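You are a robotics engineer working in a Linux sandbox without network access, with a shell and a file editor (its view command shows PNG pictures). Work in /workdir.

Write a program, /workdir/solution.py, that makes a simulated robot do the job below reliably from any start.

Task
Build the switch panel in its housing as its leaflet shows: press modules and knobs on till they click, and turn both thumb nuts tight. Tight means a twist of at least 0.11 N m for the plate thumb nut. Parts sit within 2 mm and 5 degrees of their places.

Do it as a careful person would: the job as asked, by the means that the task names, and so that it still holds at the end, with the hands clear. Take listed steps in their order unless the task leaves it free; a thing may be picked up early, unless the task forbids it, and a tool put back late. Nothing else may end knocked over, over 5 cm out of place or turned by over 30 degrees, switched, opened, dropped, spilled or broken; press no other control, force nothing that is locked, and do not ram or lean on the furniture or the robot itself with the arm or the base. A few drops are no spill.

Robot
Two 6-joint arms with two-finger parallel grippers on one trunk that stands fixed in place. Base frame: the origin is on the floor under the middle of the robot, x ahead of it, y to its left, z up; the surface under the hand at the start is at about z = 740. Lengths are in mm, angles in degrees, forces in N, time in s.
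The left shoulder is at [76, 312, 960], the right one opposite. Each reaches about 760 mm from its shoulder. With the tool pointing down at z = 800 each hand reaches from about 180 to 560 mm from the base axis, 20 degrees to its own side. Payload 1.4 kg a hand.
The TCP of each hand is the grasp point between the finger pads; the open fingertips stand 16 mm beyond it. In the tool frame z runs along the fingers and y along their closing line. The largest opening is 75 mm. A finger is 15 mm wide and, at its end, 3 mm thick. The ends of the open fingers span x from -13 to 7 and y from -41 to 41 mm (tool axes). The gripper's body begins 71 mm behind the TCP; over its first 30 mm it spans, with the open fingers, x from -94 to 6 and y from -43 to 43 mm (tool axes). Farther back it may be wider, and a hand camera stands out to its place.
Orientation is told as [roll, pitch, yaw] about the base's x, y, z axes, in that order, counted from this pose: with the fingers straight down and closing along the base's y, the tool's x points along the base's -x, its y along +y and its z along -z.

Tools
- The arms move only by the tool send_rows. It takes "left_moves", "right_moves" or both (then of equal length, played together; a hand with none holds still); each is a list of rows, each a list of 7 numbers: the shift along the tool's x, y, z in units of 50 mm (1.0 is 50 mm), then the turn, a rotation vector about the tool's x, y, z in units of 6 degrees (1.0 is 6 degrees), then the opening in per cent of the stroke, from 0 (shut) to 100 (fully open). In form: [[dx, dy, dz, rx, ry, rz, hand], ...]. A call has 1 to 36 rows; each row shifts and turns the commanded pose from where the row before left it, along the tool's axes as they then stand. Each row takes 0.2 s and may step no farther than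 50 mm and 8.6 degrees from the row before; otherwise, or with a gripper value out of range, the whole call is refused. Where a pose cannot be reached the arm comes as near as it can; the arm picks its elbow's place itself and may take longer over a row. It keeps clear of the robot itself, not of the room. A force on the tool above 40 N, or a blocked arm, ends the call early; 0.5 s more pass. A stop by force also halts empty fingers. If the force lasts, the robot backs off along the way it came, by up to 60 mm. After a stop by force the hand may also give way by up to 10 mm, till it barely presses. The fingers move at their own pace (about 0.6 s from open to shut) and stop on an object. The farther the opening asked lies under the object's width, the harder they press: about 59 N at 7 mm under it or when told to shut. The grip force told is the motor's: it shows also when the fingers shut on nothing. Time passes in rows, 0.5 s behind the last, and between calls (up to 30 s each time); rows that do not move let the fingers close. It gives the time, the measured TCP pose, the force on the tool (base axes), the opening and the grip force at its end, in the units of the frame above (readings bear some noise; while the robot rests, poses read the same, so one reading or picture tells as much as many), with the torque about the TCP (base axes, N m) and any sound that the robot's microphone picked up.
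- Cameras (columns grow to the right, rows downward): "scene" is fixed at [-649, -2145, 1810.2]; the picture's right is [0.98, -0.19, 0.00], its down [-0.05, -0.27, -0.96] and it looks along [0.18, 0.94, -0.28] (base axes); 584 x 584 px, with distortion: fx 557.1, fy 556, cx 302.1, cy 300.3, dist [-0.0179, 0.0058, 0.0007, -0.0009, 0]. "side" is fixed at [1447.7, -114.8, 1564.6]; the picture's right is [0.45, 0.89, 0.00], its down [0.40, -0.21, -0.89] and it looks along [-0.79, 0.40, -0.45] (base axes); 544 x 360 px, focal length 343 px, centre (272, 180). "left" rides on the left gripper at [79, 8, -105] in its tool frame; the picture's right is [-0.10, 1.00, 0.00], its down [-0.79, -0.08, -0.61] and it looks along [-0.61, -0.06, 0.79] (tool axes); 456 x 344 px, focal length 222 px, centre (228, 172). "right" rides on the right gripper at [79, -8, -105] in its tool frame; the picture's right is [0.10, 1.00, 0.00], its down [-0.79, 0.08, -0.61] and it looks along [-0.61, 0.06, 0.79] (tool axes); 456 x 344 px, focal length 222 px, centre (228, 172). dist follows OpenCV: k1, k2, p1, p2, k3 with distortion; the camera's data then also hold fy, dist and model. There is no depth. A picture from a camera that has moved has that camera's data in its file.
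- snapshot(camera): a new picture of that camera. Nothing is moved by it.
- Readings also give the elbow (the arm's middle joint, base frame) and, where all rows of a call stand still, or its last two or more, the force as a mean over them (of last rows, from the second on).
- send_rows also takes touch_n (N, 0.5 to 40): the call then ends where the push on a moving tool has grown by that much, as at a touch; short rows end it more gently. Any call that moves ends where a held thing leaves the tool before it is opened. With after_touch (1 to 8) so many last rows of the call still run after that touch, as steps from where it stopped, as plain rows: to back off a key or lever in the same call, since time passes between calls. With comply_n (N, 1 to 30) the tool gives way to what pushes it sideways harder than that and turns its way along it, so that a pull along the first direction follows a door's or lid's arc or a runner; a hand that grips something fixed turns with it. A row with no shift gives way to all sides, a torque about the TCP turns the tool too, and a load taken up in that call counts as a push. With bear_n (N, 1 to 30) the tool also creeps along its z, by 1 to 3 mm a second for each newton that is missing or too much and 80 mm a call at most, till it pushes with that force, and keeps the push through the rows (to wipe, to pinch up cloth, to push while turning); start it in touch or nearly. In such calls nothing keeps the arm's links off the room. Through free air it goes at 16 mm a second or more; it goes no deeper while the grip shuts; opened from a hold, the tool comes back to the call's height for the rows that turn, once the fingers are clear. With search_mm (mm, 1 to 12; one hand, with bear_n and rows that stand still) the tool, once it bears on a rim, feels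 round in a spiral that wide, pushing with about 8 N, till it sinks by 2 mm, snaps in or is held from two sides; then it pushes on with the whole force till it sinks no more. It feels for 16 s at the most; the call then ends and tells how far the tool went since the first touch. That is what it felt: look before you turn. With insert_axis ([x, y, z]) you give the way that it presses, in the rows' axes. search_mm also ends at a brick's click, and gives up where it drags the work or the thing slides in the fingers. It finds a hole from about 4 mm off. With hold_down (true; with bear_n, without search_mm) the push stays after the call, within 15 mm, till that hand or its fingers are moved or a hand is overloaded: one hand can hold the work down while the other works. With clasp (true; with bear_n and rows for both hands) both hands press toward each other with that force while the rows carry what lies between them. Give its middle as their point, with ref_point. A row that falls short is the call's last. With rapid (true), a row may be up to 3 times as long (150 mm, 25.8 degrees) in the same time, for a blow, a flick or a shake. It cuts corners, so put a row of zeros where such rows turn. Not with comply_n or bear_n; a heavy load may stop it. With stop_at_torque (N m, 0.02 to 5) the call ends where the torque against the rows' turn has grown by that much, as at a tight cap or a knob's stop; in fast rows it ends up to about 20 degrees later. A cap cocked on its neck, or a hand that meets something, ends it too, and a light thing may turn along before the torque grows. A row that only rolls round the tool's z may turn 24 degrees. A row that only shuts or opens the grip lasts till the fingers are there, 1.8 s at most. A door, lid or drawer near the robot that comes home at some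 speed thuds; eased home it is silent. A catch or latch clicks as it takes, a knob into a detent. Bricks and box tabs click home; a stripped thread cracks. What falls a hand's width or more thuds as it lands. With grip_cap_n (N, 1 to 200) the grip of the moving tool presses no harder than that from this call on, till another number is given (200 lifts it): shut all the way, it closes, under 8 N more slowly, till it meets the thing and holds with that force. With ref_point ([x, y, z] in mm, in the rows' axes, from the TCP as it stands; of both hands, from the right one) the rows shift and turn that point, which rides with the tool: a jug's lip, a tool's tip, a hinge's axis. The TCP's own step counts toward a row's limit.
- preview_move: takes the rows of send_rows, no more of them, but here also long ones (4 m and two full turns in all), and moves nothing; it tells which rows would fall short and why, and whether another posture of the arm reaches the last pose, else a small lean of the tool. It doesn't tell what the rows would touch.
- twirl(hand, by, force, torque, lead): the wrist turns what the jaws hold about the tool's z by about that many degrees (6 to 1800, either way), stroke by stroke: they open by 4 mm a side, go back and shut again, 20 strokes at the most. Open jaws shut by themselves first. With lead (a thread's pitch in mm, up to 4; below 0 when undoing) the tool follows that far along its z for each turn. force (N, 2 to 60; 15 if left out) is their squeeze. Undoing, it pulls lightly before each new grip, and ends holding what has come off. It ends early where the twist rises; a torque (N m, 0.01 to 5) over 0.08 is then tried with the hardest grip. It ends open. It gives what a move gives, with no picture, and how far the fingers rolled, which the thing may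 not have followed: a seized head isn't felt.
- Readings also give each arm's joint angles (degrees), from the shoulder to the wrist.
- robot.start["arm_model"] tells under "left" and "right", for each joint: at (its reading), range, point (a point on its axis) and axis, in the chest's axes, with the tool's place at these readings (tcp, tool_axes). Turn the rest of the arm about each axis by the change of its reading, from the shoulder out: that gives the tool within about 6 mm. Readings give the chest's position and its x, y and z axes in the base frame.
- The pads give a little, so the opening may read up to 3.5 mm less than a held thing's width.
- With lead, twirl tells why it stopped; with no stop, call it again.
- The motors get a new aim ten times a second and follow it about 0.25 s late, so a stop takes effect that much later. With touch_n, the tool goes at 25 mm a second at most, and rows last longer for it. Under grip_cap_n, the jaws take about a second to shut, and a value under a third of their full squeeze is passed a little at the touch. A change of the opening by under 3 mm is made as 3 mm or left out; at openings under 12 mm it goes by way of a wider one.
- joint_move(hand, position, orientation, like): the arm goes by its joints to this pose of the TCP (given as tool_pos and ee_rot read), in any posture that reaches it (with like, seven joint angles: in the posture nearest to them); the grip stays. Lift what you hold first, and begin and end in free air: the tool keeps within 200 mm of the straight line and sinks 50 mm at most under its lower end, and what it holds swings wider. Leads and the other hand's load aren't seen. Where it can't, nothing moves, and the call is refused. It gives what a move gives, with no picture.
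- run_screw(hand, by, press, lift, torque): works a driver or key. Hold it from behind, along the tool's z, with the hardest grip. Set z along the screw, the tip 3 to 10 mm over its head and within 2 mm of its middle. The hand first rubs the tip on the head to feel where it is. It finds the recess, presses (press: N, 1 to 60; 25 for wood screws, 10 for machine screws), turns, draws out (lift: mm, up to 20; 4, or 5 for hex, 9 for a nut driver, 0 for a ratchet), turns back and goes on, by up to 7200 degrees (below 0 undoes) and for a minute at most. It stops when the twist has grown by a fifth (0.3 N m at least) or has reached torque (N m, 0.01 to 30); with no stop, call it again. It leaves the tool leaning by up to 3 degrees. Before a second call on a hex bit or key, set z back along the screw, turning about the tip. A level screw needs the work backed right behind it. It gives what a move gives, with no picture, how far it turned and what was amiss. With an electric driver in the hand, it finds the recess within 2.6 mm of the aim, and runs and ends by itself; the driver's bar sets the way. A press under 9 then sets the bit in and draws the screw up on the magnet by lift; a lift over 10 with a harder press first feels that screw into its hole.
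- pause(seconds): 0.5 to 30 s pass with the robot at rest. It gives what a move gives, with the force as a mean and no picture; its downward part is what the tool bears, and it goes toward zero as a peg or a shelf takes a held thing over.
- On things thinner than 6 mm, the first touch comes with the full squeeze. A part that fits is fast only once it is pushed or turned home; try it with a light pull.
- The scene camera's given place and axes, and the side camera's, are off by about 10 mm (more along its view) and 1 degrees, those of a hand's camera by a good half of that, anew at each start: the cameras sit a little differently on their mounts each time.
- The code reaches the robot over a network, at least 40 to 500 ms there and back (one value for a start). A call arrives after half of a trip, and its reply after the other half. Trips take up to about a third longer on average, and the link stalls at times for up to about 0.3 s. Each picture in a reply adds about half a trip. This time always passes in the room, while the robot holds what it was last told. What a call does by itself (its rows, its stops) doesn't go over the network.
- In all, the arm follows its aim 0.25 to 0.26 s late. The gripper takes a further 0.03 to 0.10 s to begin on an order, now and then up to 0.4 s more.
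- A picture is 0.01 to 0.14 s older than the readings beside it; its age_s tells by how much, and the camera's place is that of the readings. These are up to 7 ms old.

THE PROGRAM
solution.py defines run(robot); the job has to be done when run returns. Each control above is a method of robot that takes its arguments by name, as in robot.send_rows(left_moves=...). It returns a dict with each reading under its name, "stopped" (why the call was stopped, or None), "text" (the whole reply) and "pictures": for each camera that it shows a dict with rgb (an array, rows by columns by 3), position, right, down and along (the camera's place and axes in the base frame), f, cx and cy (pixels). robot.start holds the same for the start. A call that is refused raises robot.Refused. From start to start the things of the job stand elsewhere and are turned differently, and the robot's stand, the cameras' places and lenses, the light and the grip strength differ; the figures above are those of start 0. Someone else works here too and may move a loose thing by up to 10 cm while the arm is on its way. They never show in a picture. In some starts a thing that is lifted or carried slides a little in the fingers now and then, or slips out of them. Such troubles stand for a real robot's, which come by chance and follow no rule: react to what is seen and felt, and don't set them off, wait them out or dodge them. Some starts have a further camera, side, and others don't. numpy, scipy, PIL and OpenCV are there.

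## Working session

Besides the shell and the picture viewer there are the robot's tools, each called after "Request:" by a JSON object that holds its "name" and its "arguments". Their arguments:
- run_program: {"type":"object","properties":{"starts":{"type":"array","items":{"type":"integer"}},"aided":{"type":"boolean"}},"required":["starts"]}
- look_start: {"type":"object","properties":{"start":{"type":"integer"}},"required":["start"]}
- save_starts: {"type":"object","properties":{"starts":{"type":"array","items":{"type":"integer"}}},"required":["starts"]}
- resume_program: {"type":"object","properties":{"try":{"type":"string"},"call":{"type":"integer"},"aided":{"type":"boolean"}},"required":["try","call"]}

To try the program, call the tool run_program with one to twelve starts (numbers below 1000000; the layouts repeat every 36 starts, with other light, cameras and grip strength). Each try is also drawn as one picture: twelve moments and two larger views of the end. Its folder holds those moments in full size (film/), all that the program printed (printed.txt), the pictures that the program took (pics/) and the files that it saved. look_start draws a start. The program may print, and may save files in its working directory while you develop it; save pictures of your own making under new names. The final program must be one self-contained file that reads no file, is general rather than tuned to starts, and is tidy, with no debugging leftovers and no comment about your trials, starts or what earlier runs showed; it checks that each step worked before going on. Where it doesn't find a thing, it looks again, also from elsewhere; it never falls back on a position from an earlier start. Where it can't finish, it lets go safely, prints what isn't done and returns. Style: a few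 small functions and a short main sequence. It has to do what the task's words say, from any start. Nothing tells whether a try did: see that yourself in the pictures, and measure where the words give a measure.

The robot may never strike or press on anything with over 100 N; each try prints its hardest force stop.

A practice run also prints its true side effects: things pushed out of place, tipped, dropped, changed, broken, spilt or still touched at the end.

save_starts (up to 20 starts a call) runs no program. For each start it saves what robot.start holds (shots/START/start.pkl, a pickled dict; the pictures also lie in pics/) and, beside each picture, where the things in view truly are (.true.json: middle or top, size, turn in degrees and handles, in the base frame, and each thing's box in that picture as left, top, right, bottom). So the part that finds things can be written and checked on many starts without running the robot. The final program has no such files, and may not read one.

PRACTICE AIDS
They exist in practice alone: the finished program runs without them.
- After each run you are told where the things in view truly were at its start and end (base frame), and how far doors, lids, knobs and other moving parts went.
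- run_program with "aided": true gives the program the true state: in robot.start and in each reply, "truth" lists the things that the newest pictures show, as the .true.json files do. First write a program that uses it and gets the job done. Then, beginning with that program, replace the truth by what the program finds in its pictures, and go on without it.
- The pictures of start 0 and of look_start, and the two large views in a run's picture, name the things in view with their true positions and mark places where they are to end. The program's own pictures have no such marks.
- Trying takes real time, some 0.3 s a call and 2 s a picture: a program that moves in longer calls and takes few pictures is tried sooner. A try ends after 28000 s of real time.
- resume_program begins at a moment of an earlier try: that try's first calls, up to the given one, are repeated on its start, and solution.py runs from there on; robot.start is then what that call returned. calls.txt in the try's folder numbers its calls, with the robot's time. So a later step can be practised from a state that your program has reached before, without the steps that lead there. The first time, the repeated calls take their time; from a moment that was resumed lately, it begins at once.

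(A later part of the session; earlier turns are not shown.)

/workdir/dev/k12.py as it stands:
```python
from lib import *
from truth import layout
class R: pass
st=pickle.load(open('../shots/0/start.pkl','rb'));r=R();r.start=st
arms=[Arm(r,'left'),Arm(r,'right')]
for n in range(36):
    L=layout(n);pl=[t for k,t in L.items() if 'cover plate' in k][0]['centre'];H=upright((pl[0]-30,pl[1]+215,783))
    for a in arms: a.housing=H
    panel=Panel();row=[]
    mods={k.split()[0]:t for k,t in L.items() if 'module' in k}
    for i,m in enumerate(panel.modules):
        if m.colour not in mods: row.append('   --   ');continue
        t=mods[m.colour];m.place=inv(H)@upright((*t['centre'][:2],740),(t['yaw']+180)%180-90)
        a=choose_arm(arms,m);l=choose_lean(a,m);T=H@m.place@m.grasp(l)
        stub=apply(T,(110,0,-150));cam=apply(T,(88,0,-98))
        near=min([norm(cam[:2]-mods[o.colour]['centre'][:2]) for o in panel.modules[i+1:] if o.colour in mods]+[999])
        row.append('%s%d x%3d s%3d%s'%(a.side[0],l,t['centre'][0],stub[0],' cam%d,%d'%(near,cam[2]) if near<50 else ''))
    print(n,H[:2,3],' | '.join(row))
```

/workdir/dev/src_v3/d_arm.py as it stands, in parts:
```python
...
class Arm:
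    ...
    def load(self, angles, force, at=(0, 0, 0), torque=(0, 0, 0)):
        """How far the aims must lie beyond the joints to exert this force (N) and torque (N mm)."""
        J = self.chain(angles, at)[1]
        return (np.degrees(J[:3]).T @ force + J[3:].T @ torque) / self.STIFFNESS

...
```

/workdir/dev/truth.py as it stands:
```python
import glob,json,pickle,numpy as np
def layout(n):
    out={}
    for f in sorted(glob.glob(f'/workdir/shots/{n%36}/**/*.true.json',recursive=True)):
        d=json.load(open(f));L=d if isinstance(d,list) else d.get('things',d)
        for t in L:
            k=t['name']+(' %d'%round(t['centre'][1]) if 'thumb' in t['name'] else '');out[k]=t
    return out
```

View /workdir/v/a.png

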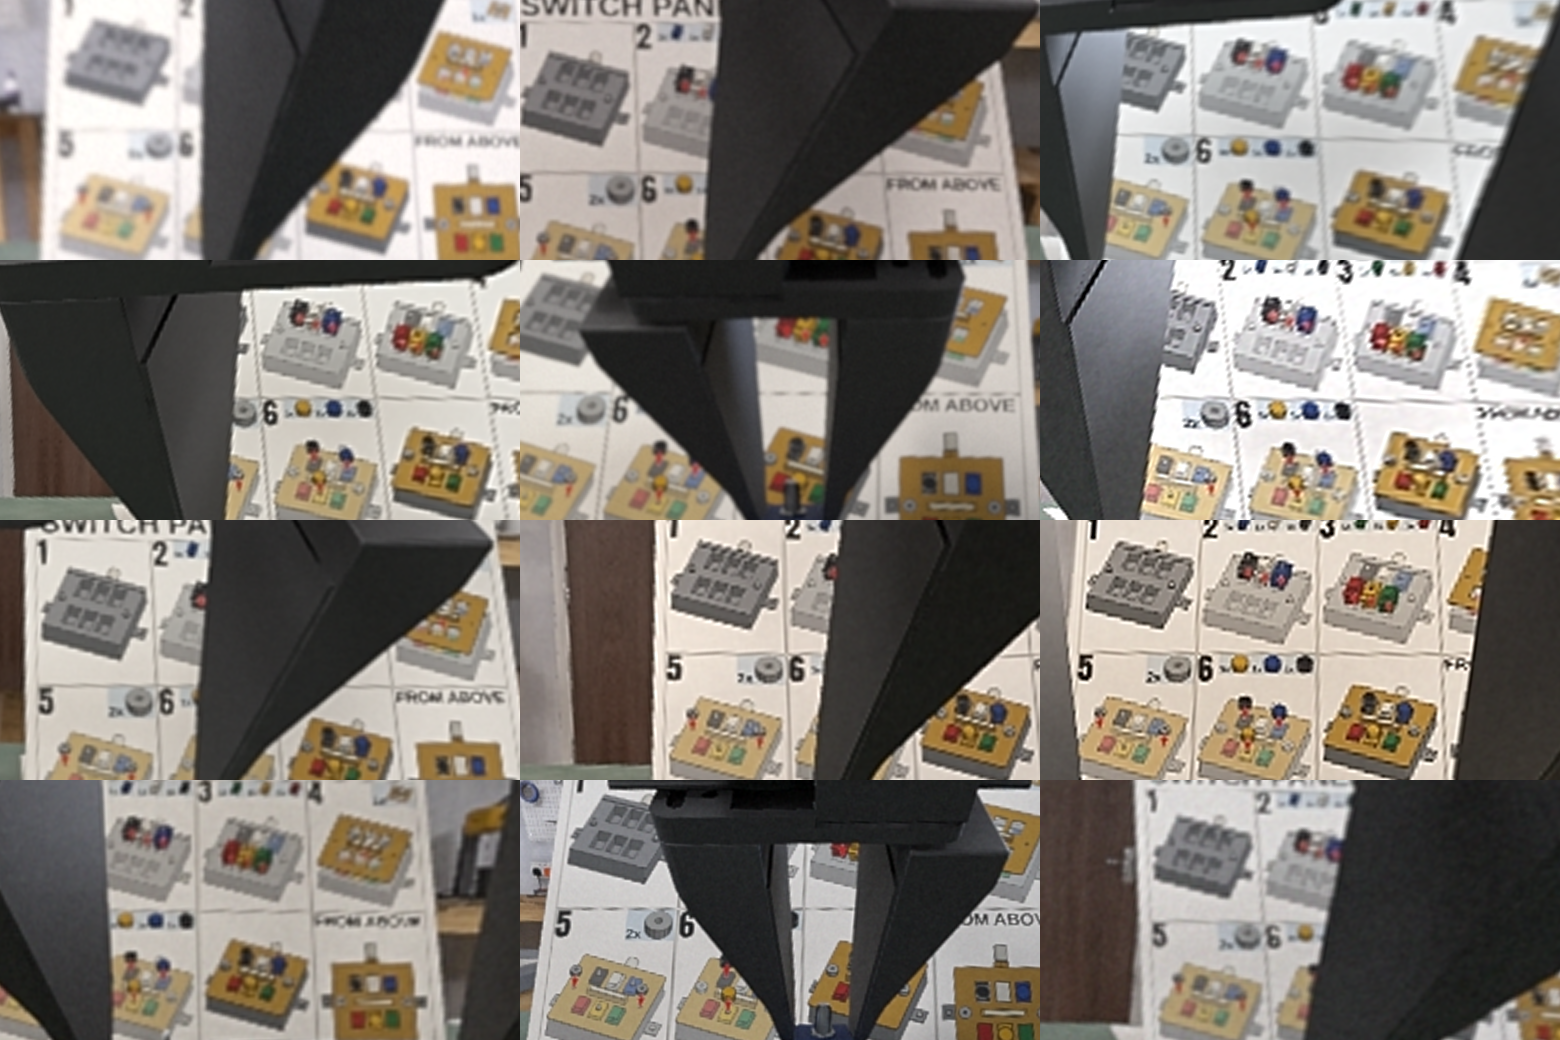

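```bash
cd /workdir; grep -n -A14 "STOP" runs/031_start1010/notes.txt | head -40 | cut -c1-200; grep -h -A1 "is_down" runs/03[01]_*/notes.txt | cut -c1-120; cd dev; python k12.py | cut -c1-130; python - <<'E'
import pickle
st=pickle.load(open('/workdir/shots/0/start.pkl','rb'));print(st['arm_model']['left']['range'])
E
```

```text
25:  87  15 STOP stopped in row 7 (left hand): the held thing left the tool; the commanded pose is now the measured one [0. 0.2 0. ]
26-  90  15 SLIPPED
27-  96  15 ===== blue module
28- 109  19 survey blue module 0.04 [-208.4 19.7 -43.7] 88.39
29- 143  27 spot 65 -0.02 [-10.8 15.9 0.6 -0. -0. -90.7]
30- 178  34 survey blue module 0.03 [-212.5 30.6 -47.2] 51.27
31- 201  39 spot 65 -0.08 [-0.2 1. 0.4 0. 0. -1.7]
1795   7 is_down 0.96 0.69 [0.9 0.3 1.8 -0.5 -0.3 0.1]
1795   7  axis 0.38 -0.62
--
1211  56 is_down 0.89 0.67 [1.4 -0.5 0.7 -0. -0.2 -0.1]
1211  56  axis 0.68 -0.50
--
1884  65 is_down 0.91 0.77 [0.1 0.4 0.3 0.5 -0.3 -0.1]
1884  65  axis 0.20 0.18
--
1210  61 is_down 0.82 0.77 [1.4 -0.2 -0. 0.1 0. -0.1]
1210  61  axis 0.32 -0.85
--
1866  68 is_down 0.96 0.77 [-0.1 0.5 -0.2 -0.2 -0.1 -0.1]
1866  68  axis 0.14 -0.18
--
1076  64 is_down 0.95 0.78 [0.8 -0.5 1.3 -0.1 -0.2 0.4]
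1076  64  axis 0.84 0.06
--
1723  74 is_down 0.95 0.83 [0.5 0.2 -0.3 -0.5 -0.1 0. ]
1723  74  axis 0.54 -0.38
0 [560.  30.] l41 x402 s240 | l35 x404 s222 | l32 x630 s454 cam35,819 | l32 x471 s294 | l32 x505 s329 | l32 x545 s394
1 [560.  30.] r41 x394 s205 | l35 x405 s230 | l32 x567 s390 cam7,819 | l32 x444 s267 | l32 x540 s384 | l32 x478 s304
2 [560.  30.] l41 x420 s267 | l35 x535 s355 | l32 x614 s447 cam28,819 | l32 x445 s269 | l32 x466 s303 | l32 x619 s466
3 [610.  30.] r47 x461 s306 | l44 x523 s360 cam47,791 | l47 x714 s523 cam41,784 | l35 x452 s271 | l32 x540 s363 | l32 x589 s411
4 [560.  80.] l32 x371 s196 | l32 x449 s296 | l32 x642 s496 | l32 x376 s212 | l32 x479 s316 | l32 x602 s451
5 [560.  30.] r41 x362 s187 | l35 x491 s320 | l35 x658 s484 cam25,812 | l32 x466 s296 | l32 x545 s378 | l32 x632 s463
6 [560.  30.] l41 x548 s373 | l35 x332 s150 | l32 x638 s464 cam24,819 | r32 x362 s184 | l32 x513 s344 | l32 x658 s484
7 [560.  30.] r41 x383 s200 | l35 x369 s190 | l32 x543 s365 | l32 x584 s408 cam28,819 | l32 x470 s332 | l41 x695 s514
8 [560.  30.] r41 x459 s292 | l35 x389 s216 | l32 x603 s447 cam48,819 | l32 x453 s278 | l32 x562 s390 | l32 x630 s465
9 [560.  30.] r41 x419 s246 | l35 x379 s200 | l32 x542 s394 | r32 x341 s166 | l32 x621 s456 | l32 x639 s461
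10 [560.  30.] r41 x401 s237 | l35 x481 s316 | l32 x597 s423 cam27,819 | l32 x489 s320 | l32 x516 s355 | l32 x554 s376
11 [560.  80.] l32 x398 s241 | l32 x522 s358 | l32 x539 s364 | l32 x464 s299 | l32 x437 s284 | l41 x693 s522
12 [560.  30.] r41 x452 s290 | l35 x360 s179 | l32 x549 s373 cam18,819 | l32 x412 s236 | l32 x632 s478 | l32 x488 s322
13 [560.  30.] l41 x441 s263 | l35 x417 s273 | l32 x636 s461 cam46,819 | r32 x355 s189 | l32 x614 s436 | l32 x539 s391
14 [560.  30.] l41 x451 s296 | l35 x444 s283 | l35 x658 s499 cam43,812 | l32 x428 s271 | l32 x582 s409 | l32 x647 s499
15 [560.  30.] r41 x394 s205 | l35 x480 s319 | l32 x573 s404 cam43,819 | l32 x492 s318 | l32 x603 s426 | l32 x528 s364
16 [560.  30.] r41 x369 s180 | l35 x461 s297 | l32 x636 s462 cam47,819 | r32 x403 s226 | l32 x571 s393 | l32 x552 s377
17 [560.  80.] l32 x406 s240 | l32 x336 s198 | l32 x588 s411 | l32 x374 s226 | l32 x642 s472 | l32 x526 s353
18 [560.  30.] r41 x373 s192 | l35 x397 s232 | l35 x645 s487 cam39,812 | l32 x563 s387 | l32 x469 s294 | l32 x639 s469
19 [560.  80.] l32 x427 s276 | l32 x362 s185 | l32 x640 s462 cam20,819 | l32 x488 s322 | l32 x659 s494 | l32 x567 s390
20 [560.  30.] r41 x432 s262 | l35 x388 s207 | l32 x540 s365 | l32 x556 s379 | l32 x516 s351 | l32 x489 s315
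21 [560.  30.] r41 x369 s216 | l35 x431 s259 | l32 x639 s475 | l32 x442 s279 | l32 x642 s465 | l32 x506 s329
22 [560.  30.] r41 x391 s221 | l35 x421 s242 | l32 x572 s395 | l32 x496 s325 | l32 x603 s436 | l32 x571 s406
23 [560.  30.] r41 x464 s315 | l35 x499 s348 | l38 x668 s500 | l32 x455 s282 | l32 x634 s460 | l32 x577 s426
24 [560.  30.] l41 x452 s263 | l35 x404 s223 | l32 x544 s368 cam42,819 | l32 x446 s280 | l32 x560 s388 | l32 x634 s457
25 [610.  80.] l44 x480 s304 | l41 x518 s337 | l38 x694 s508 | l32 x472 s306 | l32 x557 s382 | l32 x599 s431
26 [560.  30.] r41 x453 s265 | l35 x548 s366 | l32 x538 s366 | l32 x535 s360 | l32 x633 s455 | l35 x657 s486
27 [560.  30.] r41 x377 s197 | l35 x368 s214 | l32 x634 s459 cam32,819 | l32 x473 s314 | l32 x562 s416 | l32 x603 s439
28 [560.  30.] l41 x463 s275 | l35 x396 s249 | l32 x567 s390 | r32 x379 s209 | l32 x640 s463 | l32 x560 s384
29 [610.  80.] l44 x413 s241 | l41 x420 s233 | l38 x500 s325 | l32 x508 s347 | l32 x640 s465 | l32 x648 s473
30 [560.  30.] l41 x445 s262 | l35 x398 s227 |    --    | l32 x487 s345 | l32 x536 s359 | l32 x651 s480
31 [560.  30.] l41 x430 s255 | l35 x378 s208 | l32 x643 s479 | l32 x462 s316 | l32 x629 s459 | l32 x563 s385
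32 [560.  30.] r41 x433 s244 | l35 x340 s187 | l44 x673 s512 | l32 x564 s397 cam28,819 | l32 x562 s418 | l32 x461 s304
33 [560.  30.] l41 x420 s250 | l35 x576 s398 cam35,812 | l32 x647 s494 | l32 x547 s369 | l32 x588 s415 | l32 x480 s315
34 [560.  30.] r41 x455 s270 | l35 x469 s292 | l32 x654 s479 cam33,819 | l32 x407 s230 | l32 x558 s401 | l32 x544 s366
35 [560.  30.] r41 x455 s272 | l35 x361 s197 | l32 x567 s395 | l32 x525 s349 | l32 x542 s375 | l32 x596 s433
[[-148.0, 173.0], [-88.0, 118.0], [0.0, 0.0], [2.0, 175.0], [-88.0, 88.0], [2.0, 178.0], [-118.0, 118.0]]
```

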